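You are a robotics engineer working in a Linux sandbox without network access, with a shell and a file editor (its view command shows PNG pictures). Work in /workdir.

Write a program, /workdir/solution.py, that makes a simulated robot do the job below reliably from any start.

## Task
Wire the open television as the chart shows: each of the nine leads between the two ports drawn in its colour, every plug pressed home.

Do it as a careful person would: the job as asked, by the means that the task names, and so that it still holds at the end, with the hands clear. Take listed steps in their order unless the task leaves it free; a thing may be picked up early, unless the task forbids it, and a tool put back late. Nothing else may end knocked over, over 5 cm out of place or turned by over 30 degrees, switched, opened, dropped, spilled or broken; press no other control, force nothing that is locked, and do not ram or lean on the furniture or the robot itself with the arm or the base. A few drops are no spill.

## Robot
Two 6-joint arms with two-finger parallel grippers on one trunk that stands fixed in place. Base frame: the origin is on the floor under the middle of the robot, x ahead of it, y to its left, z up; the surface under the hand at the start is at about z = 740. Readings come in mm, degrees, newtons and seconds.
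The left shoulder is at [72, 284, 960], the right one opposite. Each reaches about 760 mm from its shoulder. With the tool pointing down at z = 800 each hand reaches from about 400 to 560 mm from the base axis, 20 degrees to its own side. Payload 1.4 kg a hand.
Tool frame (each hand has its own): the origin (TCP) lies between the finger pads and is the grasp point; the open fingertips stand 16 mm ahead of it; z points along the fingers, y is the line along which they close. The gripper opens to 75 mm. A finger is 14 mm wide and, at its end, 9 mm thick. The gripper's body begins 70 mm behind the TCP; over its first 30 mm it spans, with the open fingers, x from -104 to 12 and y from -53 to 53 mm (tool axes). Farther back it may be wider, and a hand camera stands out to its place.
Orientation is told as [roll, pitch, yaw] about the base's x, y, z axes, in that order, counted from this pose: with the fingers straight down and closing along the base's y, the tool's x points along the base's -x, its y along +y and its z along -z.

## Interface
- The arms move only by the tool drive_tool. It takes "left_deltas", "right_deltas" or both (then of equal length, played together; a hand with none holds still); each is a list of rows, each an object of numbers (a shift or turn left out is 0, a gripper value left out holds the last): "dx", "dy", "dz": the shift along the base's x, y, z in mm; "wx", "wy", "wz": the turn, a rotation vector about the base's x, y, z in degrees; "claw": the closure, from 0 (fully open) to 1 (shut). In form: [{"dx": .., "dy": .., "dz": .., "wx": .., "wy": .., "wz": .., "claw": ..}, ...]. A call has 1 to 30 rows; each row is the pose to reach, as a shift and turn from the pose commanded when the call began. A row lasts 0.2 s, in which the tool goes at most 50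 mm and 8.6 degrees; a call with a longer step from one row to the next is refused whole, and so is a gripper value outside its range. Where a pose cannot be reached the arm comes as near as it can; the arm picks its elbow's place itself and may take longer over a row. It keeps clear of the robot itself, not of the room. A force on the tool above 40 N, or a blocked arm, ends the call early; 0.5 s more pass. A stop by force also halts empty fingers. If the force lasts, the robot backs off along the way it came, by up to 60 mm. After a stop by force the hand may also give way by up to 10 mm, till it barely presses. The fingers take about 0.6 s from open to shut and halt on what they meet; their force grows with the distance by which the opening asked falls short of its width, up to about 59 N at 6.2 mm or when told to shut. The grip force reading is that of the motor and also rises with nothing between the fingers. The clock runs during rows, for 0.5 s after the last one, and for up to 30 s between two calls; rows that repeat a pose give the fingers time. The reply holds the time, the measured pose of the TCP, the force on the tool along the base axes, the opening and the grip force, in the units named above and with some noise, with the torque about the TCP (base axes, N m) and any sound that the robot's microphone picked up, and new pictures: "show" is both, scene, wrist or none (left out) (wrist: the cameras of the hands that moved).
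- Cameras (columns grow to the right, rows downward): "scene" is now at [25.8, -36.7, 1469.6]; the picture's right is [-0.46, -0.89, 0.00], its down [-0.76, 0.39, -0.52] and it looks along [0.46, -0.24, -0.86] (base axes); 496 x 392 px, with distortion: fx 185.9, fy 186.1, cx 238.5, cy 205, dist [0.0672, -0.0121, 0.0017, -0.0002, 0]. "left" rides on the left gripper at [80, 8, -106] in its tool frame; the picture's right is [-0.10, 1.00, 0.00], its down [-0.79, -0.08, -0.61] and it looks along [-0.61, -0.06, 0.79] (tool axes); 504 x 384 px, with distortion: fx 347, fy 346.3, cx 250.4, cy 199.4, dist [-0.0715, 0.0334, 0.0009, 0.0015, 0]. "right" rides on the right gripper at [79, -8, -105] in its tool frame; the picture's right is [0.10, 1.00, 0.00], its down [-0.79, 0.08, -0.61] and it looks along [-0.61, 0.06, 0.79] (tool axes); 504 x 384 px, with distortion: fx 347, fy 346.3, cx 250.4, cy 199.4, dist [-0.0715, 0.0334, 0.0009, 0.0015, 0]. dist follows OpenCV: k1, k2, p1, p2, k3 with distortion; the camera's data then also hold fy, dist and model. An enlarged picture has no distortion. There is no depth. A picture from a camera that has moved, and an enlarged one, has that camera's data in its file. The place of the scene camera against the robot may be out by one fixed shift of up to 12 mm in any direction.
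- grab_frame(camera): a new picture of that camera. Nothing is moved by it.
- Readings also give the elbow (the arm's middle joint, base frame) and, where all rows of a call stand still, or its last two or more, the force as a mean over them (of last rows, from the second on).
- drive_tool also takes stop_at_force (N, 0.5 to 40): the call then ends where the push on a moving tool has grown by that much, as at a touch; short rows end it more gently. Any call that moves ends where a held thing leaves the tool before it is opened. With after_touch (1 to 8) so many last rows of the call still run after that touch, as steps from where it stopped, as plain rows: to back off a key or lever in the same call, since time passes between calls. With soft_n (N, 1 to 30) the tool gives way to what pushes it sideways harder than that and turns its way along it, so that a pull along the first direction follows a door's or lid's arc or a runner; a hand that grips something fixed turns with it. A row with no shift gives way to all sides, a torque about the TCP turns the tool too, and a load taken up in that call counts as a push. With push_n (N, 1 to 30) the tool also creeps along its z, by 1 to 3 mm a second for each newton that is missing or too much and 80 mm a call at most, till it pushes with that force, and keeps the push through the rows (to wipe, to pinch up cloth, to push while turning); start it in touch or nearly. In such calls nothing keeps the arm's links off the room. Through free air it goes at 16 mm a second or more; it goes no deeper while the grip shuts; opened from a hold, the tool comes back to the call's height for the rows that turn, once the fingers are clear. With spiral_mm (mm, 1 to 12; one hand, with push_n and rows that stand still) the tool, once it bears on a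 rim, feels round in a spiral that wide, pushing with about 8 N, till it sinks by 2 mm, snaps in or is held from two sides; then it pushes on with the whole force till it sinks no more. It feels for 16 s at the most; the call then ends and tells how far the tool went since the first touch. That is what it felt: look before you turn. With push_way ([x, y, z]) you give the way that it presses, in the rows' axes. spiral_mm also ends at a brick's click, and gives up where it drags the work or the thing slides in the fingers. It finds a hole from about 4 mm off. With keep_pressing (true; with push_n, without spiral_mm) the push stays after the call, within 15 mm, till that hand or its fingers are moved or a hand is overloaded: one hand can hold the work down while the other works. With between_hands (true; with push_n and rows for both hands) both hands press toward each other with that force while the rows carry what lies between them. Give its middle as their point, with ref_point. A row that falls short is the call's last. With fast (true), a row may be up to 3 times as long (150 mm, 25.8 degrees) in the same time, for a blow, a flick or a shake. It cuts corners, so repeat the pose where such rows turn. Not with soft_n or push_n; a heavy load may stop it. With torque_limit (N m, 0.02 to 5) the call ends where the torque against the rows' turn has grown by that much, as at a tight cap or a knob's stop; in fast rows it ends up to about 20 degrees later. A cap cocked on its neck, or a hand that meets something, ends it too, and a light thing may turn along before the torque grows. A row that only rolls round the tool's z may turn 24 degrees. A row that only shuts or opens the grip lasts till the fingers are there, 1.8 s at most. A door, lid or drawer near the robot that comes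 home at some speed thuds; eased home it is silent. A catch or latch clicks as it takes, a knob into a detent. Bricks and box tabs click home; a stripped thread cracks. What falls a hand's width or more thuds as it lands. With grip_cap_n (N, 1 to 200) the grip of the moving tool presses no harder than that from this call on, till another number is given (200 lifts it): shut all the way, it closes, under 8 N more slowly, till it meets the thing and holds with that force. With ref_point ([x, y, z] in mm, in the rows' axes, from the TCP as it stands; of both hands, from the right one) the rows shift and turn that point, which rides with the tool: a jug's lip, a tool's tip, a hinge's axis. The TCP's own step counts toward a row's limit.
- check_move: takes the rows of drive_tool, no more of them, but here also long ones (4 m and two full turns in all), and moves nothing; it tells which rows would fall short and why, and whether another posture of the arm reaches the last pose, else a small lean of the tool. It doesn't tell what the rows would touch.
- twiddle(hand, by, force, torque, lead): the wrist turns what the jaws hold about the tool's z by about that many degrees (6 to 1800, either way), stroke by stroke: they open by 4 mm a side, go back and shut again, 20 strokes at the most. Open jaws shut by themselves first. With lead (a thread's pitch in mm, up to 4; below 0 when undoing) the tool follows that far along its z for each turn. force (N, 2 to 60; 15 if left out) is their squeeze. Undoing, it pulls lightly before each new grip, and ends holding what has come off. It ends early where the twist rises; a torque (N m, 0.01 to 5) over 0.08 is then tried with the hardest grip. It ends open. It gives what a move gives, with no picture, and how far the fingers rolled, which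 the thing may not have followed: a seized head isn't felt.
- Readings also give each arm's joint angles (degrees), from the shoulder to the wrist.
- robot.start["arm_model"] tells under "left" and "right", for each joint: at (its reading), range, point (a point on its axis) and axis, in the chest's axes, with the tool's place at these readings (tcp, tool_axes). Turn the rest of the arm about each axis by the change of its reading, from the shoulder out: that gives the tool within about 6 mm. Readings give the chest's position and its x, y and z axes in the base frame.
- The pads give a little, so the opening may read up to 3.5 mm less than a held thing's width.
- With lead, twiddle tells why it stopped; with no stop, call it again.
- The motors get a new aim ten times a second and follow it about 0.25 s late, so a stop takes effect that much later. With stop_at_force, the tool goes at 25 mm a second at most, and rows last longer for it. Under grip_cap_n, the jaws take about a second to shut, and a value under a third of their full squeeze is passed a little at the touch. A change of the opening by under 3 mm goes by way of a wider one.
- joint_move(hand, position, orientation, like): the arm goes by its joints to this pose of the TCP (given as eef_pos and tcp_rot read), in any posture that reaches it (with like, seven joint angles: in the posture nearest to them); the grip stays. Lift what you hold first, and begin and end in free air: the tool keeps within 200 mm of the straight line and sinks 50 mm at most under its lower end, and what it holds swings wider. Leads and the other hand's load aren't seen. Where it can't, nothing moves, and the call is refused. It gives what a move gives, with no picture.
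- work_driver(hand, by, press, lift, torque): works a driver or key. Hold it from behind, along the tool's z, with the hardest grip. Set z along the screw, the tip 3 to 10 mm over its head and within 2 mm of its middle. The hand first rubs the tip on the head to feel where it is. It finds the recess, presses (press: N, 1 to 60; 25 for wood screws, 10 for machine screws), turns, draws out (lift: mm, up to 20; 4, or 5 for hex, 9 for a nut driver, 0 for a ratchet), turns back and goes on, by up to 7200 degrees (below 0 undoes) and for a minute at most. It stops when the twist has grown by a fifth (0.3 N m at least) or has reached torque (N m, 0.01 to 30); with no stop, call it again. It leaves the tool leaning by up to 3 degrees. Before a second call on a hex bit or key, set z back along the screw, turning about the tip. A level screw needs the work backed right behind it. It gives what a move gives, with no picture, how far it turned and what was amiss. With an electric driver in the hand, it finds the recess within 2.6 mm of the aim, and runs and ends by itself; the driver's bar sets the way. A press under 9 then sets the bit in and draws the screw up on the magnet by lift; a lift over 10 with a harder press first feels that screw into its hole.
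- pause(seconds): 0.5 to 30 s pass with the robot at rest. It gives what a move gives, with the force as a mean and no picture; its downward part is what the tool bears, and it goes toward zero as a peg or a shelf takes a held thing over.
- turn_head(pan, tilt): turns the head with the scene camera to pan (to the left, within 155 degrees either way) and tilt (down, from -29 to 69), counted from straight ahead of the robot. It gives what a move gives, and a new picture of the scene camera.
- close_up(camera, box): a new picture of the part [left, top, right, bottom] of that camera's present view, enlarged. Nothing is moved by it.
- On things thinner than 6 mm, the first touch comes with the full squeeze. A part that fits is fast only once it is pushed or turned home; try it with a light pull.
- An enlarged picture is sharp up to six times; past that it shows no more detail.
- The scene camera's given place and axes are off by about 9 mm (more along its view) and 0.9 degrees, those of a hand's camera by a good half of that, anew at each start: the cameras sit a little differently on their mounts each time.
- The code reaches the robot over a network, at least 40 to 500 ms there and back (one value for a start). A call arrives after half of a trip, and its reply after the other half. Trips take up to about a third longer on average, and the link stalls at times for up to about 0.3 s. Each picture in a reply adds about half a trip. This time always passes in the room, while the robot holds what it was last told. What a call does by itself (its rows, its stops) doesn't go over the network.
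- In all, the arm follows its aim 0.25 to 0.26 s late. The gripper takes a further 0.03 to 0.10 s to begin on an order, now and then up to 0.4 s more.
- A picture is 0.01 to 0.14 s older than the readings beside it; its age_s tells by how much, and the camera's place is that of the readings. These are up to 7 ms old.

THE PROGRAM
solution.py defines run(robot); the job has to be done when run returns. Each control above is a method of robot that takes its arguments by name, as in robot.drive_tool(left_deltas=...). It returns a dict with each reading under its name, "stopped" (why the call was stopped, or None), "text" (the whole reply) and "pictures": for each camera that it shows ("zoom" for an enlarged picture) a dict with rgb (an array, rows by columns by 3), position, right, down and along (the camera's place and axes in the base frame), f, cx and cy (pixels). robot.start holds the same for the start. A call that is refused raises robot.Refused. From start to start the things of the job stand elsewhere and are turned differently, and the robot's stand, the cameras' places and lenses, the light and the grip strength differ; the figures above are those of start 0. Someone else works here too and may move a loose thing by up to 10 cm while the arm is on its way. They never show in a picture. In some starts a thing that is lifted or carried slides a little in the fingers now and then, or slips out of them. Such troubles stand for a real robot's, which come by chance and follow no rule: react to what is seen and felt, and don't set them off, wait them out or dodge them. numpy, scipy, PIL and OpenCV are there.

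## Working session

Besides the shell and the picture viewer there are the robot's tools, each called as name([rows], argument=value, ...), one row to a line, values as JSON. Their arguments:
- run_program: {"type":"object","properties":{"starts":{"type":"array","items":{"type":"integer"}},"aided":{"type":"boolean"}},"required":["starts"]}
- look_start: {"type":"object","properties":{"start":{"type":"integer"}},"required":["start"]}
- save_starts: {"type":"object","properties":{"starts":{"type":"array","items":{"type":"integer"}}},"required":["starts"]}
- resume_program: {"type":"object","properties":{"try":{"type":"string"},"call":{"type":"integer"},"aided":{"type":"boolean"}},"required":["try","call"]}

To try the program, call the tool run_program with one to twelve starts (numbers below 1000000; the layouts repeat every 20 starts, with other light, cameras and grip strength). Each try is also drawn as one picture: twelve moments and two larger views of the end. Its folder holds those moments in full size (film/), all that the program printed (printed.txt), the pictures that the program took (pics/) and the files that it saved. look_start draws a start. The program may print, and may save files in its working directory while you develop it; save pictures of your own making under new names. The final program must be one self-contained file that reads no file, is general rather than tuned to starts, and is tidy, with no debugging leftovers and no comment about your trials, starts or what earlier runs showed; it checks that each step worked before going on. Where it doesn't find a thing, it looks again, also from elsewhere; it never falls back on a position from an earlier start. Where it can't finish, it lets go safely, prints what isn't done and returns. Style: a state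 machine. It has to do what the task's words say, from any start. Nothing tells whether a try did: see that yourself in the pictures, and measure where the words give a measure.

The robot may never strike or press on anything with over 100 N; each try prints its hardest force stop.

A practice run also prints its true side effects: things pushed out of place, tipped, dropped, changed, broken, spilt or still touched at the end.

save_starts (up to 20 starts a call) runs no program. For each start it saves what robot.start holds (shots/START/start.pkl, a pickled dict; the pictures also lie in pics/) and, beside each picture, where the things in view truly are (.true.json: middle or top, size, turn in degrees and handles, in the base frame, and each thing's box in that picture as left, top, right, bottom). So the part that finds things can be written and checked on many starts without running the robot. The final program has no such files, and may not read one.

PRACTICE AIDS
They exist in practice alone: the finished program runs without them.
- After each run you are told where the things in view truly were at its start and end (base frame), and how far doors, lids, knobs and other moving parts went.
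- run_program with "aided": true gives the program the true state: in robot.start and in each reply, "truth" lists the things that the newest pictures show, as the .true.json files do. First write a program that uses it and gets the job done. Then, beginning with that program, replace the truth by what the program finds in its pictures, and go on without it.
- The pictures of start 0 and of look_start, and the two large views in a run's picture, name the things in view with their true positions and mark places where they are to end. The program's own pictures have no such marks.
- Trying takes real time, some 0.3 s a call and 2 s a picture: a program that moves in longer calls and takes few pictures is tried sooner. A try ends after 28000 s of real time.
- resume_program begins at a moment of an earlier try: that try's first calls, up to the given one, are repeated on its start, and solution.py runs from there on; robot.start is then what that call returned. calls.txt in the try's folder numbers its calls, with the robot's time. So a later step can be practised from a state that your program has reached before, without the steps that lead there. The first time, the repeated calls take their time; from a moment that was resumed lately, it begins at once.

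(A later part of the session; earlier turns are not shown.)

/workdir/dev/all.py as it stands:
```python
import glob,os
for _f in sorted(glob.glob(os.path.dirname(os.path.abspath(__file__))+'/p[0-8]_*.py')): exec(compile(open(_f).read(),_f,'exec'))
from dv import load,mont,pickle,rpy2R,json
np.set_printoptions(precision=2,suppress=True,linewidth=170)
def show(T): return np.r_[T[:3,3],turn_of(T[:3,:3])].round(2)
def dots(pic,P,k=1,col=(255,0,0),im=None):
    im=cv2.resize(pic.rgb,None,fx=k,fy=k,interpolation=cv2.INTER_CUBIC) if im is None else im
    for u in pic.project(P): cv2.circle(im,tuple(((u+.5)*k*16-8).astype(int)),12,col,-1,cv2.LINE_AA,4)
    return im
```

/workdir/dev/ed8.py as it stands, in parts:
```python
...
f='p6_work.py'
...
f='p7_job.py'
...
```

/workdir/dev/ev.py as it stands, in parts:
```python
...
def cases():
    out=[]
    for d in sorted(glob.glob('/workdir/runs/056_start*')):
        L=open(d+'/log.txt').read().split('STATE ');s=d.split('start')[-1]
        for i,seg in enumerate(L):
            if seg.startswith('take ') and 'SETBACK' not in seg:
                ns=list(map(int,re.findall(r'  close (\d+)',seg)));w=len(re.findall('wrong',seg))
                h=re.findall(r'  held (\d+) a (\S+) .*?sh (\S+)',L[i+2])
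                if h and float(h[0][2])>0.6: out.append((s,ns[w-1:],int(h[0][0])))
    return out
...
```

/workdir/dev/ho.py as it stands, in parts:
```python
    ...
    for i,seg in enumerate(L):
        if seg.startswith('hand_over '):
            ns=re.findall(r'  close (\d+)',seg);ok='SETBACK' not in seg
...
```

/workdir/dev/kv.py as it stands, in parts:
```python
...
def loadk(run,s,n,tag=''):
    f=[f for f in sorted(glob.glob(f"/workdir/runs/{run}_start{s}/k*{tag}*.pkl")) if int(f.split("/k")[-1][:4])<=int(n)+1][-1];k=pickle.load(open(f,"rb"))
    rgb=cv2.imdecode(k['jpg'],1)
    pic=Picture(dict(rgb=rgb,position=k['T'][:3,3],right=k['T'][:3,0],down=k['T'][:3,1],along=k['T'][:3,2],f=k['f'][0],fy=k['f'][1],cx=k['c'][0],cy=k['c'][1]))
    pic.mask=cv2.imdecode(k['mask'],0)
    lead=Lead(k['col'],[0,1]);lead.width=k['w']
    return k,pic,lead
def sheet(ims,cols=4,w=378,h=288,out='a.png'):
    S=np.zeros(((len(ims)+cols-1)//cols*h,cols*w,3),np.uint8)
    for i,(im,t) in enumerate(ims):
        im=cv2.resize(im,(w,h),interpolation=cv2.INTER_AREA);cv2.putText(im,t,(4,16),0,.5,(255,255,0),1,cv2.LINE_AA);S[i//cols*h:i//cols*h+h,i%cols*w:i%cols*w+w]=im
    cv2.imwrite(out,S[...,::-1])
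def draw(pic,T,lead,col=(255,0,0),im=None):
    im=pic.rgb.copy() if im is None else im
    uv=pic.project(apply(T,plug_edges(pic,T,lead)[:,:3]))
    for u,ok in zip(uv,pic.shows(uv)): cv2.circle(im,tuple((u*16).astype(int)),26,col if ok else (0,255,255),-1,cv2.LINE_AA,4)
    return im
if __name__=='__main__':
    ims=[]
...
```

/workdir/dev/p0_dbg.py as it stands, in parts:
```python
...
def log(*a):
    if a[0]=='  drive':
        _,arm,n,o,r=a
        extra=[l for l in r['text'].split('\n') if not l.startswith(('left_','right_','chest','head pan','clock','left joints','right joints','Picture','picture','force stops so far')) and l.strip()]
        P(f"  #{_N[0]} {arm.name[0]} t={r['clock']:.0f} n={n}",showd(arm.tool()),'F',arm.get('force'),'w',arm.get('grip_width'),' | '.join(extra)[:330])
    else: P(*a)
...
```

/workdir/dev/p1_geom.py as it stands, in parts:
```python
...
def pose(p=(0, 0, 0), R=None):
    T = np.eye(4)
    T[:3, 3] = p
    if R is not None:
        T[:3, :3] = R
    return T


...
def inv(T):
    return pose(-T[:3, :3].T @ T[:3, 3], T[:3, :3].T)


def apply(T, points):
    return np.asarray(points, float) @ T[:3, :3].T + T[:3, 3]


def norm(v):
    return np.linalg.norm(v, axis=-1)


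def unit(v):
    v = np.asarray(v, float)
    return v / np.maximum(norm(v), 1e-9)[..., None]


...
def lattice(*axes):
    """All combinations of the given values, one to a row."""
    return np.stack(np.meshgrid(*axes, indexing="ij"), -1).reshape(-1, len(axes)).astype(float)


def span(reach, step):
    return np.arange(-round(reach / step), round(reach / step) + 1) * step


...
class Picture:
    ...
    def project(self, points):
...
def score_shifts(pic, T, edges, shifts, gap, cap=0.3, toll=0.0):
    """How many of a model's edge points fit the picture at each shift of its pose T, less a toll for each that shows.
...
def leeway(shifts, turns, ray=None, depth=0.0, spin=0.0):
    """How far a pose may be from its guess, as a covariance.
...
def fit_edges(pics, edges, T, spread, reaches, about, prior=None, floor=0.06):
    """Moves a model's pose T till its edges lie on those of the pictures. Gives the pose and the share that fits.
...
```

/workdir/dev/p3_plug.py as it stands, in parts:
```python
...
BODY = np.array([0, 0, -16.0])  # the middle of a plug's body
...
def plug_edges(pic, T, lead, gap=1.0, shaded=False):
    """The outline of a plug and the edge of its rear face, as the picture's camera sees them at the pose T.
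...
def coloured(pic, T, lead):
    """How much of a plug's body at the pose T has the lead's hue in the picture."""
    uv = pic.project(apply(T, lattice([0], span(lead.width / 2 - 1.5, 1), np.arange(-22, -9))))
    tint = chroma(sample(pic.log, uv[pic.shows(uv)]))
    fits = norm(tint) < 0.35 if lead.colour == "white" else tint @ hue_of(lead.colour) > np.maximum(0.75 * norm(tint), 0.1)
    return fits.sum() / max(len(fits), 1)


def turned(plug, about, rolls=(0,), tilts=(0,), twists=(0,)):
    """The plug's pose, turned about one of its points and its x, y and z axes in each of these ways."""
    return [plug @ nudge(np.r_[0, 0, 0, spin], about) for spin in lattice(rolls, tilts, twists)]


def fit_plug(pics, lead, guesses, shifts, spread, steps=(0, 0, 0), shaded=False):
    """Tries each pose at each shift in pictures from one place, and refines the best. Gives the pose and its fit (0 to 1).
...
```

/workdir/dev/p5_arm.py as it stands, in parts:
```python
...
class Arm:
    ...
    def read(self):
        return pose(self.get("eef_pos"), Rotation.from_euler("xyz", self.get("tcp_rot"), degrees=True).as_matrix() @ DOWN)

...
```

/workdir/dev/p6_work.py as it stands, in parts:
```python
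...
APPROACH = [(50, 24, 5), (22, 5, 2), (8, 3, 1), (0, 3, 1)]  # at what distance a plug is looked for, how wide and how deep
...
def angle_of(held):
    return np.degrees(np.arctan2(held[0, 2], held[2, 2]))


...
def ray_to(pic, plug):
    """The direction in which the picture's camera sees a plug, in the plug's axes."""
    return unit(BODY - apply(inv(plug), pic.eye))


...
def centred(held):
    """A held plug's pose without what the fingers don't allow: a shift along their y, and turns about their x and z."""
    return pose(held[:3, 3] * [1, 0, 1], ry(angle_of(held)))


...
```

View /workdir/dev/a.png

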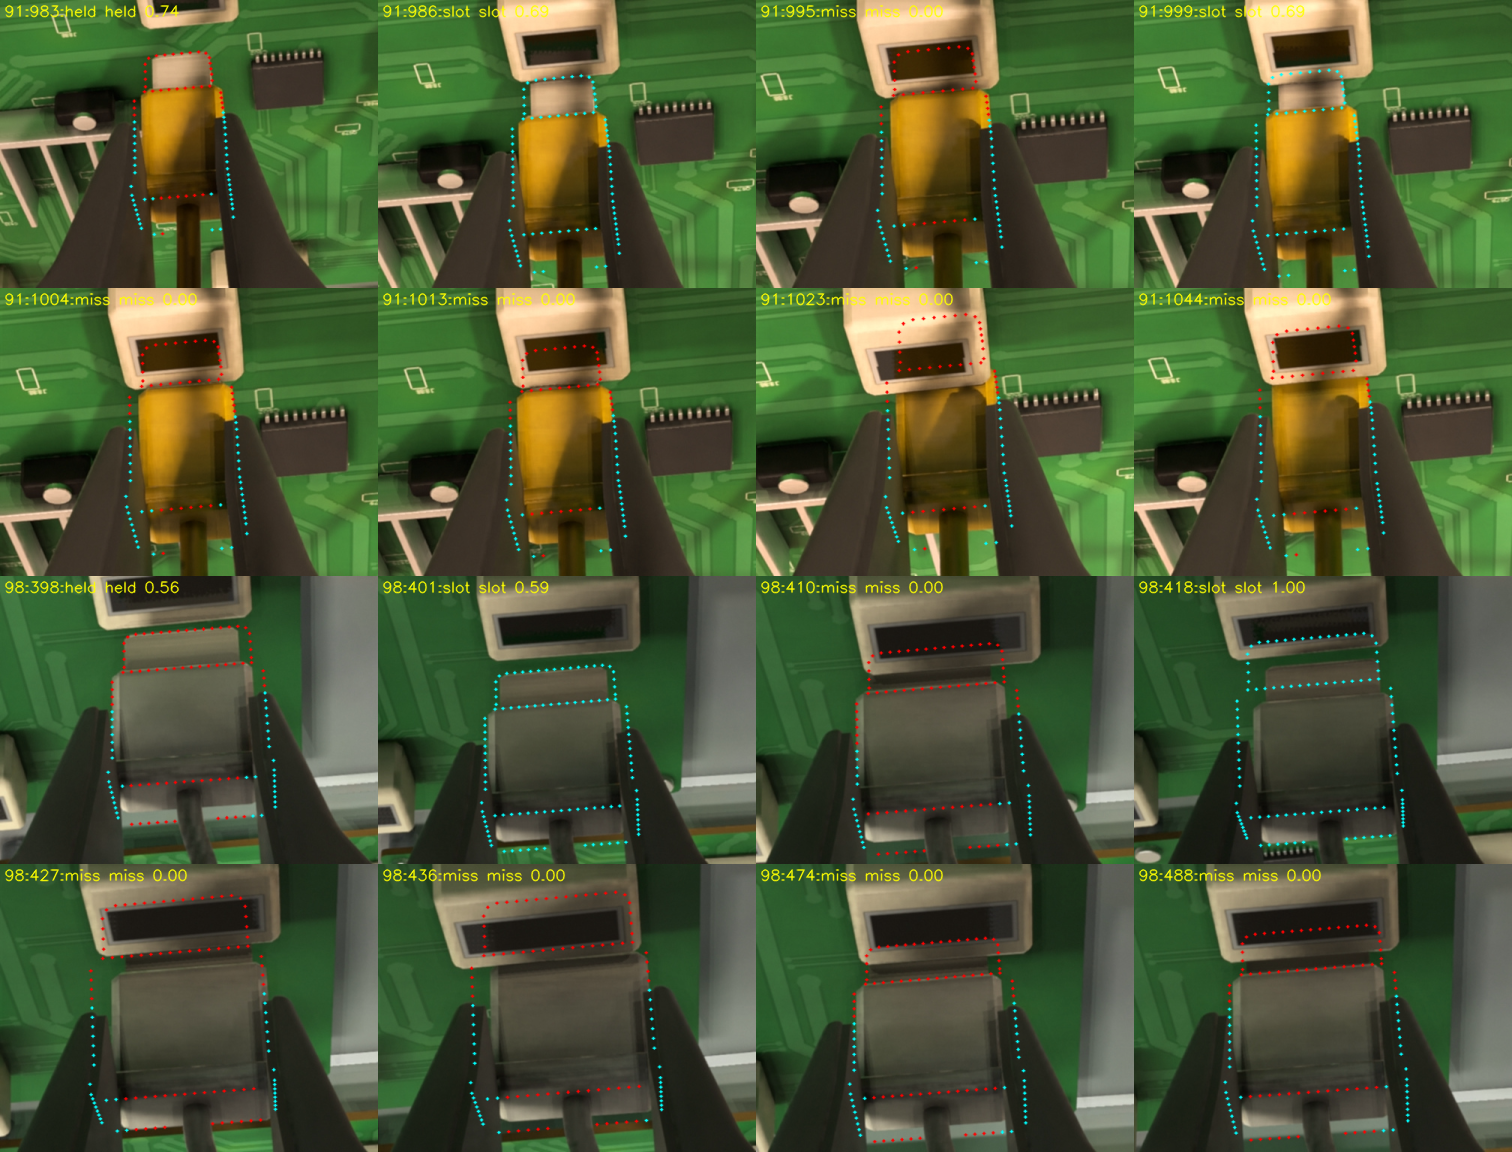

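```bash
cd /workdir/dev; cat > eh.py <<'E'
import glob,re,pickle,sys
from kv import *
from multiprocessing import Pool
cv2.setNumThreads(1)
def cases():
    out=[]
    for d in sorted(glob.glob('/workdir/runs/056_start*')):
        L=open(d+'/log.txt').read().split('STATE ');s=d.split('start')[-1]
        for i,seg in enumerate(L):
            if seg.startswith('hand_over '):
                ns=list(map(int,re.findall(r'  close (\d+)',seg)))
                kind='set' if 'SETBACK' in seg else 'miss' if 'MISS' in L[i+2] else 'ok'
                if len(ns)>1: out.append((s,ns,kind))
    return out
def one(c):
    s,ns,kind=c
    ks=[loadk('056',s,n-1,'close') for n in ns];lead=ks[0][2];plug=ks[0][0]['guess'];res=[];ref=ks[-1][0]['P']
    for (k,pic,_),(_,reach,depth) in zip(ks,APPROACH):
        if FIT is None: found,share=k['P'],k['share']
        else: found,share=FIT(pic,lead,plug,reach,depth)
        if share>0.35 and (reach>10 or norm(apply(found,BODY)-apply(plug,BODY))<20): plug=found
        ray=unit(apply(ref,BODY)-pic.eye);d=apply(plug,BODY)-apply(ref,BODY)
        res.append((d@ray,share))
    return s,ns[0],lead.colour,kind,np.array(res)
def report(name,fit,sel=lambda c:True):
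    global FIT
    FIT=fit
    with Pool(2) as p: R=p.map(one,[c for c in cases() if sel(c)],1)
    print(name,len(R))
    A=np.array([r[4] for r in R if r[3]=='ok']);print(' ok depth',np.percentile(A[:,:,0],[0,10,50,90,100],axis=0).round(1).T.tolist(),'share',np.median(A[:,:,1],0).round(2))
    for r in R:
        if r[3]!='ok' and (r[3]=='set' or abs(r[4][-1,0])>3) or abs(r[4][-1,0])>4: print('  ',r[:4],r[4][:,0].round().tolist(),r[4][:,1].round(2).tolist())
    return R
def v1(pic,lead,plug,reach,depth):
    ray=unit(apply(plug,BODY)-pic.eye)
    levels=span(15,5) if reach>10 else span(10,5) if reach>4 else [0]
    shifts=lattice(span(reach,reach/13),span(reach,reach/13),[0])@pic.T[:3,:3].T
    return fit_plug([pic],lead,[pose(d*ray)@plug for d in levels],shifts,leeway((6,6,6),(.5,.5,.5),ray_to(pic,plug),3 if reach>4 else 1,4),shaded=True)
if __name__=='__main__':
    report('v1',v1)
E
sleep 200; cat ev3.out
```

```text
prior mask=0 97
  stage 0 med [-0.8  1.   1.  -0.4  0.7 -1.1] p90 [9.5 3.  1.7 1.4 0.2 5. ] max [32.   9.1  2.4  4.4  0.2 11.2]
  stage 3 med [-0.2  0.2 -0.2 -0.1  0.8 -0. ] p90 [7.7 1.3 1.2 1.2 0.2 5.6] max [30.9  7.7  2.2  2.3  0.5 12.5]
  bad [('80', 952, 'gre', [17.0, 19.0]), ('83', 831, 'ora', [-12.0, -12.0]), ('84', 72, 'pin', [17.0, 16.0]), ('84', 311, 'whi', [-11.0, -10.0]), ('92', 298, 'whi', [-14.0, -16.0]), ('98', 197, 'bro', [-16.0, -17.0]), ('99', 491, 'blu', [-12.0, -11.0]), ('99', 586, 'red', [31.0, 31.0]), ('99', 919, 'pur', [17.0, 18.0])]
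```

```bash
cd /workdir/dev; sleep 100; cat ev3.out; wait; time python eh.py
```

```text
prior mask=0 97
  stage 0 med [-0.8  1.   1.  -0.4  0.7 -1.1] p90 [9.5 3.  1.7 1.4 0.2 5. ] max [32.   9.1  2.4  4.4  0.2 11.2]
  stage 3 med [-0.2  0.2 -0.2 -0.1  0.8 -0. ] p90 [7.7 1.3 1.2 1.2 0.2 5.6] max [30.9  7.7  2.2  2.3  0.5 12.5]
  bad [('80', 952, 'gre', [17.0, 19.0]), ('83', 831, 'ora', [-12.0, -12.0]), ('84', 72, 'pin', [17.0, 16.0]), ('84', 311, 'whi', [-11.0, -10.0]), ('92', 298, 'whi', [-14.0, -16.0]), ('98', 197, 'bro', [-16.0, -17.0]), ('99', 491, 'blu', [-12.0, -11.0]), ('99', 586, 'red', [31.0, 31.0]), ('99', 919, 'pur', [17.0, 18.0])]
prior mask=1 97
  stage 0 med [-1.6  0.9  0.9 -0.3  0.8 -1.2] p90 [9.2 3.5 1.5 1.8 0.2 6.3] max [34.2  9.1  2.4  5.2  0.4 11.4]
  stage 3 med [-1.7  0.2 -0.2 -0.1  0.8 -0.7] p90 [8.2 1.  1.1 1.5 0.2 5.9] max [34.6  8.   2.1  2.5  0.5 12.7]
  bad [('80', 952, 'gre', [21.0, 20.0]), ('84', 672, 'pur', [-16.0, -14.0]), ('85', 742, 'yel', [-15.0, -10.0]), ('92', 298, 'whi', [-14.0, -16.0]), ('98', 197, 'bro', [-14.0, -12.0]), ('99', 586, 'red', [33.0, 33.0]), ('99', 919, 'pur', [16.0, 19.0])]

real	5m54.098s
user	10m32.136s
sys	0m4.798s
v1 123
 ok depth [[-9.8, -4.7, -0.5, 3.1, 8.0], [-5.4, -2.8, -0.6, 0.7, 2.7], [-4.9, -2.5, -0.4, 0.4, 2.5], [-4.5, -1.9, -0.1, 0.2, 2.2]] share [0.73 0.76 0.76 0.78]
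   ('80', 362, 'white', 'miss') [-11.0, -5.0, -5.0, -4.0] [0.76, 0.58, 0.5, 0.56]
   ('83', 121, 'pink', 'miss') [2.0, 4.0, 5.0, 6.0] [0.63, 0.68, 0.65, 0.58]
   ('83', 751, 'yellow', 'set') [-17.0, -16.0, -15.0, -13.0] [0.49, 0.66, 0.83, 0.82]
   ('84', 361, 'white', 'set') [20.0, 21.0, 21.0, 21.0] [0.74, 0.72, 0.6, 0.57]
   ('84', 598, 'red', 'miss') [4.0, 7.0, 7.0, 7.0] [0.75, 0.89, 0.86, 0.81]
   ('84', 842, 'yellow', 'miss') [-8.0, -9.0, -9.0, -8.0] [0.54, 0.8, 0.74, 0.7]
   ('87', 314, 'white', 'set') [8.0, 10.0, 10.0, 10.0] [0.62, 0.66, 0.55, 0.59]
   ('87', 532, 'red', 'miss') [13.0, 5.0, 5.0, 5.0] [0.63, 0.78, 0.77, 0.74]
   ('87', 738, 'yellow', 'miss') [-0.0, -4.0, -5.0, -5.0] [0.76, 0.8, 0.64, 0.62]
   ('89', 115, 'pink', 'miss') [-2.0, 2.0, 2.0, 3.0] [0.75, 0.69, 0.72, 0.83]
   ('91', 326, 'white', 'set') [6.0, 7.0, 7.0, 7.0] [0.67, 0.59, 0.09, 0.1]
   ('91', 965, 'yellow', 'miss') [9.0, 11.0, 11.0, 11.0] [0.56, 0.71, 0.75, 0.71]
   ('91', 1092, 'yellow', 'miss') [-8.0, -5.0, -5.0, -5.0] [0.54, 0.71, 0.66, 0.67]
   ('91', 1196, 'orange', 'miss') [-6.0, -8.0, -7.0, -7.0] [0.55, 0.81, 0.72, 0.76]
   ('92', 213, 'brown', 'set') [15.0, 14.0, 15.0, 15.0] [0.68, 0.69, 0.73, 0.73]
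   ('92', 345, 'white', 'set') [-28.0, -16.0, -16.0] [0.45, 0.78, 0.56]
   ('94', 112, 'pink', 'miss') [1.0, 8.0, 9.0, 9.0] [0.73, 0.68, 0.72, 0.77]
   ('94', 338, 'white', 'set') [10.0, 7.0, 7.0, 7.0] [0.61, 0.56, 0.46, 0.42]
   ('94', 987, 'green', 'ok') [-2.0, -5.0, -5.0, -4.0] [0.7, 0.75, 0.74, 0.69]
   ('98', 117, 'pink', 'miss') [-2.0, 5.0, 5.0, 5.0] [0.71, 0.68, 0.62, 0.73]
   ('98', 343, 'white', 'set') [-9.0, -8.0, -8.0, -8.0] [0.49, 0.35, 0.29, 0.38]
   ('98', 361, 'white', 'set') [3.0, -6.0, -6.0, -5.0] [0.58, 0.61, 0.63, 0.65]
   ('98', 380, 'white', 'miss') [-7.0, -11.0, -10.0, -10.0] [0.54, 0.53, 0.62, 0.65]
   ('98', 531, 'white', 'set') [1.0, -4.0, -3.0, -3.0] [0.49, 0.51, 0.49, 0.41]
   ('98', 562, 'white', 'set') [17.0, 7.0, 6.0, 7.0] [0.46, 0.46, 0.43, 0.46]
   ('98', 581, 'white', 'set') [1.0, -3.0, -3.0, -3.0] [0.41, 0.38, 0.26, 0.4]
   ('98', 601, 'white', 'miss') [-4.0, 4.0, 5.0, 5.0] [0.53, 0.64, 0.61, 0.77]
   ('98', 1032, 'yellow', 'miss') [17.0, 6.0, 6.0, 6.0] [0.6, 0.78, 0.85, 0.8]
   ('98', 1166, 'orange', 'set') [13.0, 17.0, 17.0, 16.0] [0.46, 0.68, 0.75, 0.75]
   ('98', 1287, 'green', 'set') [2.0, 16.0, 17.0, 17.0] [0.62, 0.8, 0.8, 0.81]
   ('98', 1305, 'green', 'miss') [17.0, 9.0, 8.0, 8.0] [0.68, 0.66, 0.72, 0.72]
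   ('99', 394, 'white', 'set') [12.0, 14.0, 15.0, 16.0] [0.69, 0.54, 0.52, 0.56]
real	0m46.677s
user	1m28.206s
sys	0m1.671s
```

```bash
cd /workdir/dev; cat > eg.py <<'E'
import glob,re,pickle,sys
from kv import *
from multiprocessing import Pool
cv2.setNumThreads(1)
def cases():
    out=[]
    for d in sorted(glob.glob('/workdir/runs/056_start*')):
        L=open(d+'/log.txt').read().split('STATE ');s=d.split('start')[-1]
        for i,seg in enumerate(L):
            if seg.startswith('insert '):
                src=L[i-1] if L[i-1].startswith('carry ') else L[i-2]
                h0=re.findall(r'  held (\d+)',src);h=re.findall(r'  held (\d+)',seg)
                kind='set' if 'SETBACK' in seg else 'miss' if 'MISS' in seg else 'ok'
                if h0 and h: out.append((s,int(h0[-1]),int(h[0]),int(h[-1]),kind,L[i-1].startswith('carry ')))
    return out
def one(c):
    s,n0,n1,n2,kind,first=c
    ref=loadk('056',s,n2-1,'held')[0]['P'];res=[];held=None
    for n in (n0,n1):
        k,pic,lead=loadk('056',s,n-1,'held')
        T,share=(k['P'],k['share']) if FIT is None else FIT(pic,lead,k['guess'] if held is None else held,held is None)
        held=T;ray=unit(apply(ref,BODY)-pic.eye);W=k['tool']@T
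        res.append((angle_of(T)-angle_of(ref),(apply(T,BODY)-apply(ref,BODY))@ray,share,np.degrees(np.arccos(-W[2,2]))-(k['truth'][2] if k['truth'] else np.nan),angle_of(T)))
    return s,n0,lead.colour,kind,first,np.array(res)
def report(name,fit,sel=lambda c:True):
    global FIT
    FIT=fit
    with Pool(2) as p: R=p.map(one,[c for c in cases() if sel(c)],1)
    print(name,len(R))
    A=np.array([r[5] for r in R if r[3]=='ok'])
    for j in (0,1): print(' ok',np.nanpercentile(A[:,j,:4],[0,5,50,95,100],axis=0).round(1).T.tolist())
    for r in R:
        if abs(r[5][:,0]).max()>8 or abs(r[5][:,1]).max()>5: print('  ',r[:5],r[5].round(1).tolist())
    return R
def fit(pic,lead,held,slide,angles,levels,depth,play=3.):
    ray,guess=ray_to(pic,held),centred(held)
    across=guess[:3,:3]@unit(np.cross(ray,[0,1,0]))
    shifts=np.array([a*across+[0,b,0] for a in span(slide,.25) for b in span(1.,.5)])
    way=guess[:3,:3]@(ray*[1,0,1])
    guesses=[pose(d*way)@T for T in turned(guess,BODY,tilts=angles) for d in levels]
    return fit_plug([pic],lead,guesses,shifts,leeway((2,.6,2),(.7,play,.7),ray,depth),shaded=True)
def v1(pic,lead,held,first):
    return fit(pic,lead,held,5,span(42,6),[0],1.0) if first else fit(pic,lead,held,3,span(4,4),[0],.7)
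def v2(pic,lead,held,first):
    return fit(pic,lead,held,4,span(36,6),span(6,6),2.0) if first else fit(pic,lead,held,3,span(4,4),[0],.7)
if __name__=='__main__':
    report('logged',None)
    report('v1',v1)
E
time python eg.py
```

```text
logged 215
 ok [[-6.7, -3.8, 0.4, 4.0, 6.1], [-1.4, -0.9, -0.1, 0.3, 0.9], [0.4, 0.6, 0.8, 0.9, 1.0], [-25.6, -3.9, 0.6, 6.4, 47.1]]
 ok [[-13.3, -0.2, -0.0, 0.1, 0.2], [-0.1, -0.0, 0.0, 0.0, 0.6], [0.5, 0.6, 0.8, 0.9, 1.0], [-9.0, -2.8, 0.3, 2.6, 11.6]]
   ('80', 258, 'brown', 'miss', False) [[-0.3, 1.1, 0.6, -0.3, 15.5], [15.6, 0.9, 0.5, 14.0, 31.3]]
   ('84', 606, 'red', 'miss', False) [[2.2, -6.1, 0.9, nan, 14.6], [2.9, -6.0, 0.6, nan, 15.3]]
   ('84', 850, 'yellow', 'miss', False) [[-4.0, 7.0, 0.6, 4.7, 12.3], [-4.2, 6.9, 0.7, -4.6, 12.1]]
   ('85', 102, 'pink', 'miss', True) [[0.5, 5.6, 0.7, nan, 14.8], [0.6, 5.7, 0.9, nan, 14.9]]
   ('85', 325, 'white', 'miss', True) [[-10.0, 6.4, 0.6, 11.1, 9.0], [-1.0, 6.3, 0.8, -2.0, 18.0]]
   ('87', 66, 'pink', 'miss', True) [[4.9, 7.1, 0.7, nan, 23.6], [1.2, 7.3, 0.7, nan, 19.9]]
   ('87', 279, 'white', 'miss', True) [[6.8, 7.7, 0.8, -4.0, 25.6], [7.1, 7.6, 0.8, -0.7, 26.0]]
   ('87', 540, 'red', 'miss', False) [[-0.5, -4.9, 0.8, nan, 8.7], [1.3, -5.1, 0.6, nan, 10.4]]
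   ('87', 746, 'yellow', 'miss', False) [[-2.5, 5.0, 0.9, 0.4, 13.3], [1.7, 5.1, 0.8, 4.0, 17.5]]
   ('89', 201, 'brown', 'miss', True) [[27.0, -2.7, 0.5, -18.8, 14.9], [-1.7, -2.1, 0.7, 1.1, -13.8]]
   ('89', 619, 'red', 'miss', True) [[8.4, 3.8, 0.7, nan, -4.7], [7.8, 4.0, 0.8, nan, -5.4]]
   ('91', 429, 'blue', 'set', True) [[27.4, 0.3, 0.6, -26.2, 6.1], [0.0, 0.0, 0.9, 1.3, -21.4]]
   ('91', 973, 'yellow', 'set', False) [[10.1, 6.8, 0.7, 2.3, 23.2], [10.0, 6.8, 0.7, -2.8, 23.1]]
   ('91', 1100, 'yellow', 'miss', False) [[7.5, 5.4, 0.4, -7.2, 35.0], [2.3, 5.5, 0.8, 1.5, 29.8]]
   ('91', 1204, 'orange', 'miss', False) [[5.1, 8.5, 0.6, nan, 44.6], [-1.6, 8.8, 0.7, nan, 37.8]]
   ('92', 239, 'brown', 'miss', False) [[0.9, 5.7, 0.6, -1.4, 30.3], [1.1, 5.7, 0.8, 2.2, 30.5]]
   ('92', 310, 'white', 'miss', True) [[-0.2, 9.3, 0.6, 4.1, 35.8], [-1.8, 9.0, 0.7, 1.1, 34.2]]
   ('92', 755, 'yellow', 'miss', True) [[-9.5, -1.4, 0.7, 2.9, -0.7], [-17.0, -1.4, 0.6, 6.0, -8.1]]
   ('94', 120, 'pink', 'miss', False) [[5.7, -6.1, 0.4, nan, 22.1], [3.1, -6.0, 0.7, nan, 19.5]]
   ('94', 237, 'brown', 'ok', False) [[0.4, 0.0, 0.5, 1.5, 12.5], [-13.3, 0.2, 0.5, 11.6, -1.3]]
   ('94', 365, 'white', 'miss', False) [[16.6, -3.1, 0.6, -15.3, 41.2], [0.2, -4.6, 0.6, -0.2, 24.9]]
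   ('98', 125, 'pink', 'miss', False) [[-10.0, -3.4, 0.6, 8.8, 19.6], [-3.1, -3.4, 0.7, -3.1, 26.5]]
   ('98', 388, 'white', 'set', False) [[-16.2, 0.9, 0.7, 7.6, 18.3], [-10.9, -0.0, 0.6, -2.5, 23.6]]
   ('98', 609, 'white', 'miss', False) [[-0.4, -5.2, 0.8, 1.8, 22.1], [1.1, -6.3, 0.7, -1.4, 23.7]]
   ('98', 1313, 'green', 'miss', False) [[-3.7, -5.8, 0.8, 0.7, 11.2], [-3.6, -5.9, 0.7, -0.8, 11.4]]
   ('99', 214, 'brown', 'miss', True) [[-2.1, -5.3, 0.7, 0.0, -0.5], [-1.9, -5.4, 0.6, -0.5, -0.3]]
   ('99', 261, 'brown', 'miss', False) [[-11.9, 10.1, 0.6, 12.7, 14.7], [9.0, 9.0, 0.6, 9.7, 35.6]]
   ('99', 597, 'red', 'set', True) [[4.3, 10.5, 0.6, nan, -4.8], [-2.6, 10.7, 0.6, nan, -11.7]]
   ('99', 931, 'purple', 'miss', True) [[-4.8, -5.6, 0.7, nan, 9.4], [-4.5, -5.4, 0.7, nan, 9.7]]
   ('99', 1128, 'orange', 'miss', True) [[-0.5, 6.0, 0.7, nan, 11.6], [4.4, 5.6, 0.7, nan, 16.6]]
v1 215
 ok [[-34.6, -4.5, 0.7, 4.7, 47.7], [-2.4, -1.1, -0.1, 0.6, 1.5], [0.5, 0.5, 0.8, 0.9, 1.0], [-25.6, -3.5, 0.2, 21.4, 45.5]]
 ok [[-34.0, -3.4, 0.0, 6.7, 41.8], [-2.5, -0.7, 0.0, 0.5, 1.5], [0.5, 0.6, 0.7, 0.9, 1.0], [-9.2, -1.8, 0.4, 4.5, 39.3]]
   ('80', 445, 'blue', 'ok', True) [[-6.0, -2.4, 0.8, 1.1, 19.9], [-9.0, -2.4, 0.7, 3.7, 16.9]]
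   ('84', 570, 'red', 'ok', True) [[1.2, 0.3, 0.8, nan, 8.6], [8.6, 0.4, 0.7, nan, 16.0]]
   ('84', 606, 'red', 'miss', False) [[2.3, -5.9, 0.6, nan, 14.7], [4.1, -5.9, 0.7, nan, 16.4]]
   ('84', 814, 'yellow', 'ok', True) [[-18.6, -0.4, 0.8, 18.4, -11.8], [-18.6, -0.5, 0.8, 18.9, -11.7]]
   ('84', 850, 'yellow', 'miss', False) [[1.2, 7.1, 0.8, -0.5, 17.5], [1.7, 7.0, 0.9, 0.6, 18.0]]
   ('85', 102, 'pink', 'miss', True) [[0.9, 5.7, 0.9, nan, 15.3], [0.3, 5.7, 0.9, nan, 14.6]]
   ('85', 325, 'white', 'miss', True) [[5.8, 6.5, 0.7, -4.7, 24.8], [7.5, 6.3, 0.6, 6.5, 26.5]]
   ('85', 464, 'blue', 'ok', False) [[-34.6, -2.2, 0.7, 34.8, -15.0], [-34.0, -2.5, 0.8, 35.4, -14.3]]
   ('85', 530, 'red', 'miss', True) [[39.8, 2.2, 0.5, nan, 57.3], [41.1, 2.3, 0.7, nan, 58.5]]
   ('85', 785, 'yellow', 'ok', False) [[11.8, 0.8, 0.6, -3.9, 35.5], [11.6, 1.0, 0.6, 4.1, 35.3]]
   ('87', 66, 'pink', 'miss', True) [[5.1, 7.3, 0.6, nan, 23.8], [1.0, 7.4, 0.7, nan, 19.7]]
   ('87', 279, 'white', 'miss', True) [[6.9, 7.9, 0.8, -4.2, 25.8], [7.2, 7.8, 0.8, -0.5, 26.1]]
   ('87', 746, 'yellow', 'miss', False) [[-2.4, 5.0, 0.8, 0.4, 13.3], [1.8, 5.1, 0.9, 4.1, 17.6]]
   ('89', 201, 'brown', 'miss', True) [[30.4, -2.2, 0.6, -15.4, 18.2], [26.7, -2.2, 0.5, 29.6, 14.6]]
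   ('89', 619, 'red', 'miss', True) [[9.0, 4.0, 0.9, nan, -4.2], [10.0, 4.0, 0.8, nan, -3.2]]
   ('91', 206, 'brown', 'ok', True) [[4.5, -0.1, 0.9, 0.6, 8.2], [8.8, -0.1, 0.6, 3.5, 12.5]]
   ('91', 939, 'yellow', 'ok', True) [[47.7, -0.1, 0.6, 30.0, 58.8], [41.8, 0.1, 0.7, 39.3, 52.8]]
   ('91', 973, 'yellow', 'set', False) [[10.3, 7.0, 0.7, 2.2, 23.4], [10.2, 7.0, 0.7, -2.7, 23.3]]
   ('91', 1100, 'yellow', 'miss', False) [[26.5, 5.5, 0.4, -8.1, 54.0], [29.6, 5.3, 0.7, 28.9, 57.1]]
   ('91', 1204, 'orange', 'miss', False) [[0.6, 8.7, 0.6, nan, 40.1], [-1.4, 9.0, 0.7, nan, 38.1]]
   ('92', 239, 'brown', 'miss', False) [[0.7, 5.3, 0.6, -1.3, 30.1], [-2.3, 5.4, 0.6, -1.2, 27.1]]
   ('92', 310, 'white', 'miss', True) [[-14.3, 10.8, 0.5, 4.0, 21.7], [-8.1, 10.9, 0.5, 7.1, 27.9]]
   ('92', 755, 'yellow', 'miss', True) [[-7.3, -1.2, 0.8, 0.6, 1.5], [-8.6, -1.2, 0.6, -1.2, 0.2]]
   ('94', 120, 'pink', 'miss', False) [[5.7, -6.1, 0.4, nan, 22.1], [5.1, -6.0, 0.7, nan, 21.5]]
   ('94', 365, 'white', 'miss', False) [[16.7, -3.0, 0.6, -15.4, 41.4], [21.4, -3.4, 0.5, 20.0, 46.0]]
   ('98', 388, 'white', 'set', False) [[-16.0, 1.4, 0.7, 7.4, 18.5], [-13.0, 1.4, 0.6, -4.8, 21.5]]
   ('98', 609, 'white', 'miss', False) [[-0.4, -5.3, 0.7, 1.8, 22.2], [1.3, -6.0, 0.7, -1.3, 23.9]]
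   ('98', 1313, 'green', 'miss', False) [[-3.7, -5.7, 0.7, 0.7, 11.3], [-3.1, -5.7, 0.7, -0.7, 11.8]]
   ('99', 214, 'brown', 'miss', True) [[-4.5, -5.3, 0.6, 2.5, -3.0], [-7.0, -5.3, 0.6, 3.6, -5.4]]
   ('99', 261, 'brown', 'miss', False) [[2.3, 9.4, 0.7, -1.2, 28.9], [9.1, 9.4, 0.6, 9.8, 35.7]]
   ('99', 597, 'red', 'set', True) [[33.1, 10.5, 0.7, nan, 24.0], [34.1, 10.6, 0.8, nan, 25.0]]
   ('99', 931, 'purple', 'miss', True) [[-4.6, -5.8, 0.6, nan, 9.6], [-4.7, -5.7, 0.7, nan, 9.5]]
   ('99', 1128, 'orange', 'miss', True) [[3.7, 6.3, 0.6, nan, 15.9], [5.1, 6.4, 0.7, nan, 17.2]]
real	1m7.672s
user	2m1.244s
sys	0m5.358s
```

```bash
cd /workdir/dev; cat > eg2.py <<'E'
from eg import *
ims=[]
for s,n in [(84,814),(85,464),(85,530),(91,939),(91,1100),(89,201),(94,365),(91,429),(99,597),(99,261),(92,755),(98,388)]:
    k,pic,lead=loadk('056',s,n-1,'held');T,sh=v1(pic,lead,k['guess'],True)
    im=draw(pic,T,lead);im=draw(pic,k['P'],lead,(0,255,0),im)
    ims.append((im[40:340,70:440],f"{s}:{n} wide {angle_of(T):.0f} {sh:.2f} old {angle_of(k['P']):.0f} {k['share']:.2f}"))
sheet(ims,4,440,357)
E
python eg2.py
```

```text
(no output)
```

View /workdir/dev/a.png

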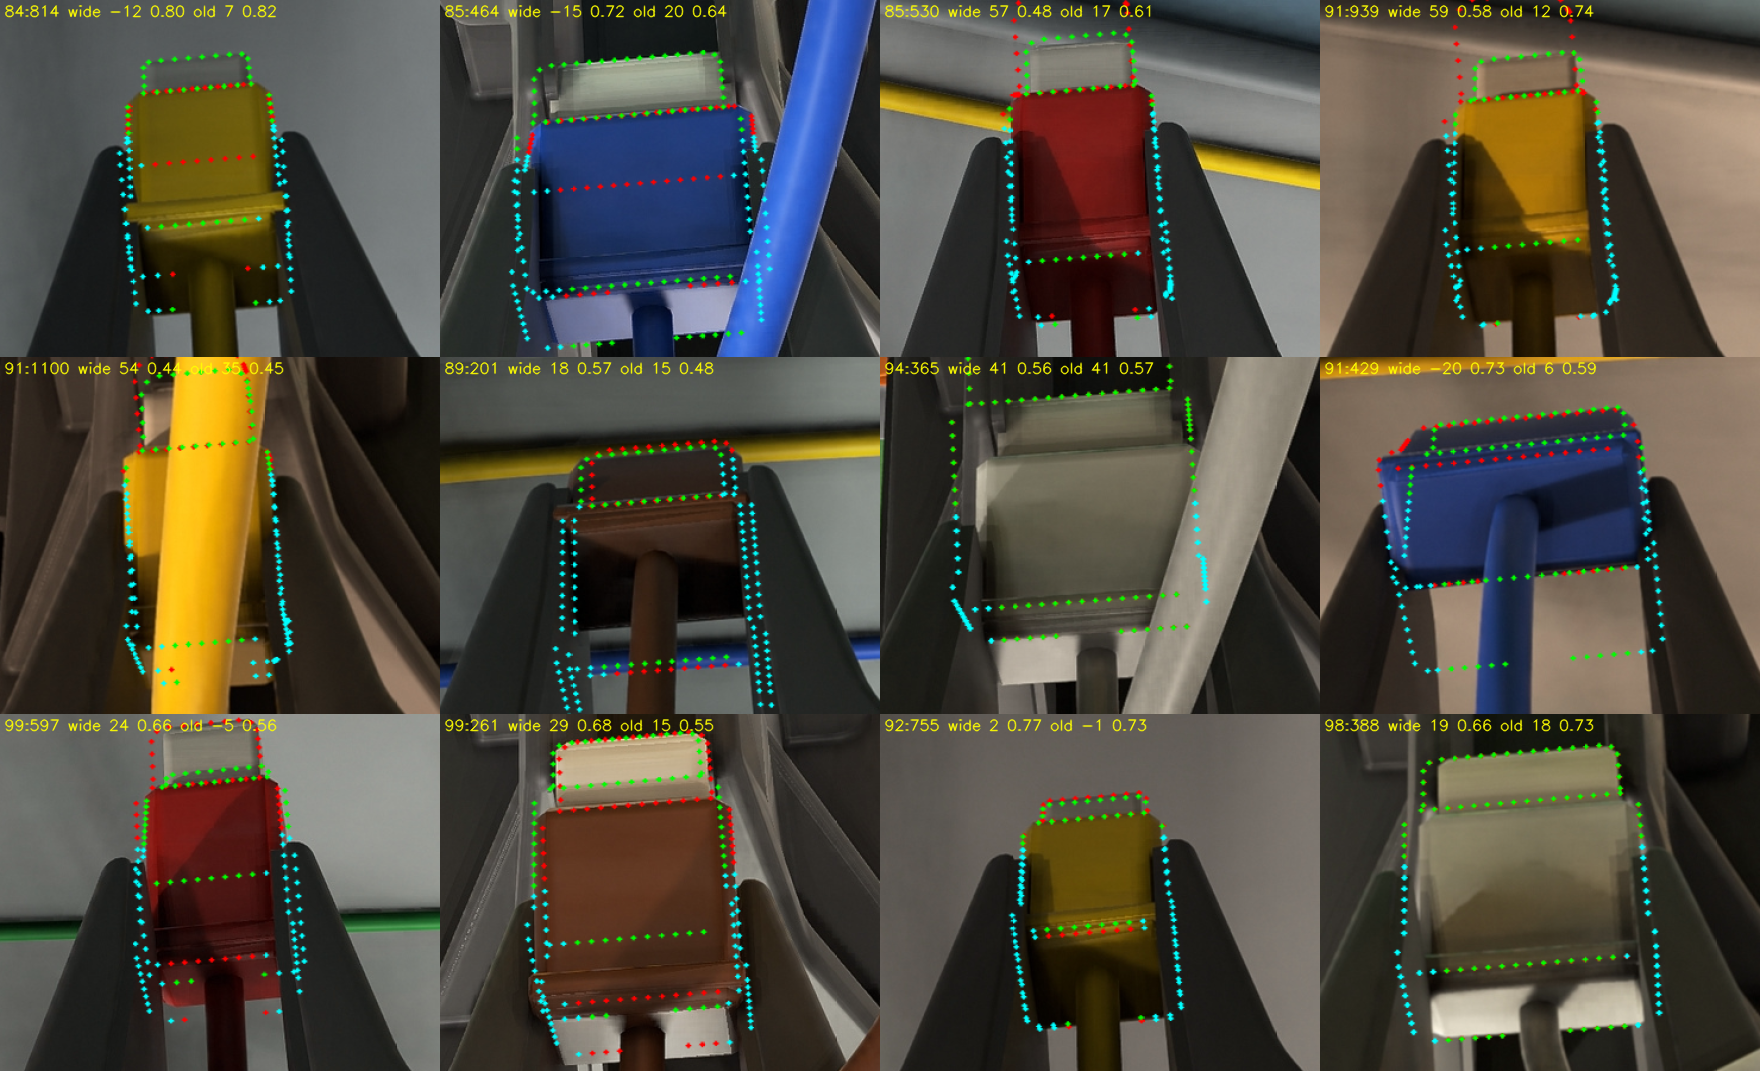

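```bash
cd /workdir/dev; cat > eg3.py <<'E'
import eg,sys
from eg import *
def make(cap,toll,fine,collar,count=4,ccap=None):
  def fit_plug(pics, lead, guesses, shifts, spread, steps=(0, 0, 0), shaded=False):
    scale = pics[0].f[0] / norm(guesses[0][:3, 3] - pics[0].eye)
    def edges_of(T,gap):
        e=plug_edges(pics[0], T, lead, gap, shaded)
        eye=apply(inv(T),pics[0].eye)
        if collar and abs(eye[0])>40:
            e=np.vstack([e,[[np.sign(eye[0])*4.7,y,-21.1,0,1,0,0,0,1,0,0,0] for y in np.arange(1.2-lead.width/2,lead.width/2-1,gap)]])
        return e
    def best_of(poses, shifts, gap, count,cap):
        ranked = []
        for T in poses:
            edges = edges_of(T,gap)
            score = np.mean([score_shifts(pic, T, edges, shifts, max(max(0.5 * gap,fine) * scale, 1.2), cap, toll) for pic in pics], 0)
            T = pose(shifts[score.argmax()]) @ T
            ranked.append((score.max() * min(coloured(pics[0], T, lead) + 0.3, 1), T))
        return sorted(ranked, key=lambda item: -item[0])[:count]
    fits, near = [], lattice(span(1.5, 0.5), span(1.5, 0.5), [0]) @ pics[0].T[:3, :3].T
    for _, start in best_of(guesses, shifts, 1.5, count,ccap or cap):
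        if any(steps):
            start = best_of(turned(start, BODY, *[sorted({-step, 0, step}) for step in steps]), near, 1.0, 1,ccap or cap)[0][1]
        T = start
        for reach in (1.2, 0.7, 0.35):
            edges = plug_edges(pics[0], T, lead, 1.0, shaded)
            T, share = fit_edges(pics, edges, T, spread, [max(round(reach * scale), 2)] * 2, BODY, start, 0.04)
        fits.append((best_of([T], np.zeros((1, 3)), 0.5, 1,cap)[0][0], T, share * min(coloured(pics[0], T, lead) / 0.6, 1)))
    return max(fits, key=lambda fit: fit[0])[1:]
  return fit_plug
def rep(name,fp,fit=v1):
    eg.fit_plug=fp;eg.FIT=fit
    with Pool(2) as p: R=p.map(one,[c for c in cases() if c[4]!='set' or c[1] in(597,429)],1)
    for r in R:
        if r[1]==597 and r[0]=='99': r[5][:,0]-=34
    A=np.array([r[5] for r in R]);e=abs(A[:,:,0])
    print(name,'>6:',(e>6).sum(0),'>12:',(e>12).sum(0),'truth>5',(abs(A[:,1,3])>5).sum(),[(r[0],r[1],r[2][:3],r[5][:,0].round().tolist()) for r in R if abs(r[5][:,0]).max()>12],flush=True)
if __name__=='__main__':
    for a in [(.08,.4,.25,0),(.08,.4,.35,1),(.12,.3,.35,0),(.05,.5,.3,0,6)]: rep(a,make(*a))
E
time python eg3.py
```

```text
(0.08, 0.4, 0.25, 0) >6: [30 31] >12: [10  9] truth>5 12 [('80', 965, 'gre', [19.0, 22.0]), ('83', 555, 'red', [42.0, 42.0]), ('85', 367, 'whi', [13.0, 12.0]), ('87', 342, 'whi', [-26.0, -29.0]), ('87', 826, 'ora', [-12.0, -14.0]), ('89', 201, 'bro', [12.0, 17.0]), ('89', 697, 'red', [15.0, 24.0]), ('92', 120, 'pin', [24.0, 23.0]), ('92', 310, 'whi', [-13.0, -8.0]), ('92', 369, 'whi', [14.0, 21.0]), ('94', 120, 'pin', [41.0, 41.0]), ('94', 365, 'whi', [12.0, 11.0])]
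(0.08, 0.4, 0.35, 1) >6: [27 44] >12: [ 9 12] truth>5 12 [('80', 965, 'gre', [19.0, 22.0]), ('87', 112, 'pin', [7.0, 12.0]), ('87', 342, 'whi', [-20.0, -25.0]), ('87', 746, 'yel', [18.0, 17.0]), ('87', 826, 'ora', [15.0, 10.0]), ('89', 201, 'bro', [12.0, 17.0]), ('89', 619, 'red', [24.0, 20.0]), ('89', 697, 'red', [20.0, 24.0]), ('91', 83, 'pin', [16.0, 17.0]), ('91', 939, 'yel', [11.0, 15.0]), ('92', 120, 'pin', [24.0, 22.0]), ('94', 757, 'yel', [18.0, 10.0]), ('98', 208, 'bro', [3.0, 13.0]), ('99', 931, 'pur', [10.0, 13.0])]
(0.12, 0.3, 0.35, 0) >6: [25 34] >12: [11 11] truth>5 10 [('80', 965, 'gre', [19.0, 22.0]), ('82', 319, 'whi', [-35.0, -36.0]), ('83', 555, 'red', [32.0, 27.0]), ('84', 84, 'pin', [13.0, 14.0]), ('87', 342, 'whi', [-26.0, -29.0]), ('89', 201, 'bro', [12.0, 17.0]), ('89', 619, 'red', [24.0, 20.0]), ('89', 697, 'red', [33.0, 25.0]), ('92', 120, 'pin', [30.0, 23.0]), ('92', 310, 'whi', [-13.0, -8.0]), ('98', 208, 'bro', [3.0, 13.0]), ('99', 1068, 'yel', [38.0, 37.0])]
(0.05, 0.5, 0.3, 0, 6) >6: [40 41] >12: [21 20] truth>5 19 [('80', 370, 'whi', [15.0, 13.0]), ('80', 965, 'gre', [19.0, 22.0]), ('83', 129, 'pin', [27.0, 31.0]), ('83', 555, 'red', [38.0, 40.0]), ('83', 780, 'yel', [32.0, 39.0]), ('84', 229, 'bro', [-21.0, -17.0]), ('85', 367, 'whi', [13.0, 12.0]), ('87', 342, 'whi', [-25.0, -29.0]), ('89', 619, 'red', [25.0, 27.0]), ('89', 697, 'red', [40.0, 44.0]), ('89', 924, 'yel', [18.0, 24.0]), ('91', 83, 'pin', [16.0, 14.0]), ('91', 351, 'whi', [-34.0, -26.0]), ('91', 939, 'yel', [48.0, 42.0]), ('91', 1100, 'yel', [14.0, 10.0]), ('92', 120, 'pin', [24.0, 23.0]), ('94', 120, 'pin', [41.0, 44.0]), ('94', 468, 'blu', [-31.0, -32.0]), ('98', 208, 'bro', [3.0, 13.0]), ('98', 609, 'whi', [-33.0, -33.0]), ('99', 125, 'pin', [21.0, 17.0]), ('99', 1068, 'yel',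 [38.0, 41.0])]
real	4m26.222s
user	7m47.359s
sys	0m9.893s
```

```bash
cd /workdir/dev; cat > eh2.py <<'E'
from eh import *
import eh
W=[('82',300),('84',361),('87',314),('91',326),('92',345),('94',338),('98',343),('98',361),('98',380),('98',531),('98',551),('98',562),('98',581),('98',601),('99',394),('80',362)]
def v2(pic,lead,plug,reach,depth):
    ray=unit(apply(plug,BODY)-pic.eye)
    shifts=lattice(span(reach,reach/13),span(reach,reach/13),[0])@pic.T[:3,:3].T
    return fit_plug([pic],lead,[pose(d*ray)@plug for d in span(15,5)],shifts,leeway((6,6,6),(.5,.5,.5),ray_to(pic,plug),3,4),shaded=False)
ims=[]
for s,n in W:
    k,pic,lead=loadk('056',s,n-1,'close');T,sh=v1(pic,lead,k['guess'],24,5);T2,sh2=v2(pic,lead,k['guess'],24,5)
    im=draw(pic,T,lead);im=draw(pic,T2,lead,(0,255,0),im);cv2.circle(im,tuple(pic.project(apply(k['guess'],BODY)).astype(int)),5,(255,0,255),-1)
    ims.append((im,f"{s}:{n} any {sh:.2f} signed {sh2:.2f}"))
sheet(ims,4,440,335)
E
python eh2.py
```

```text
(no output)
```

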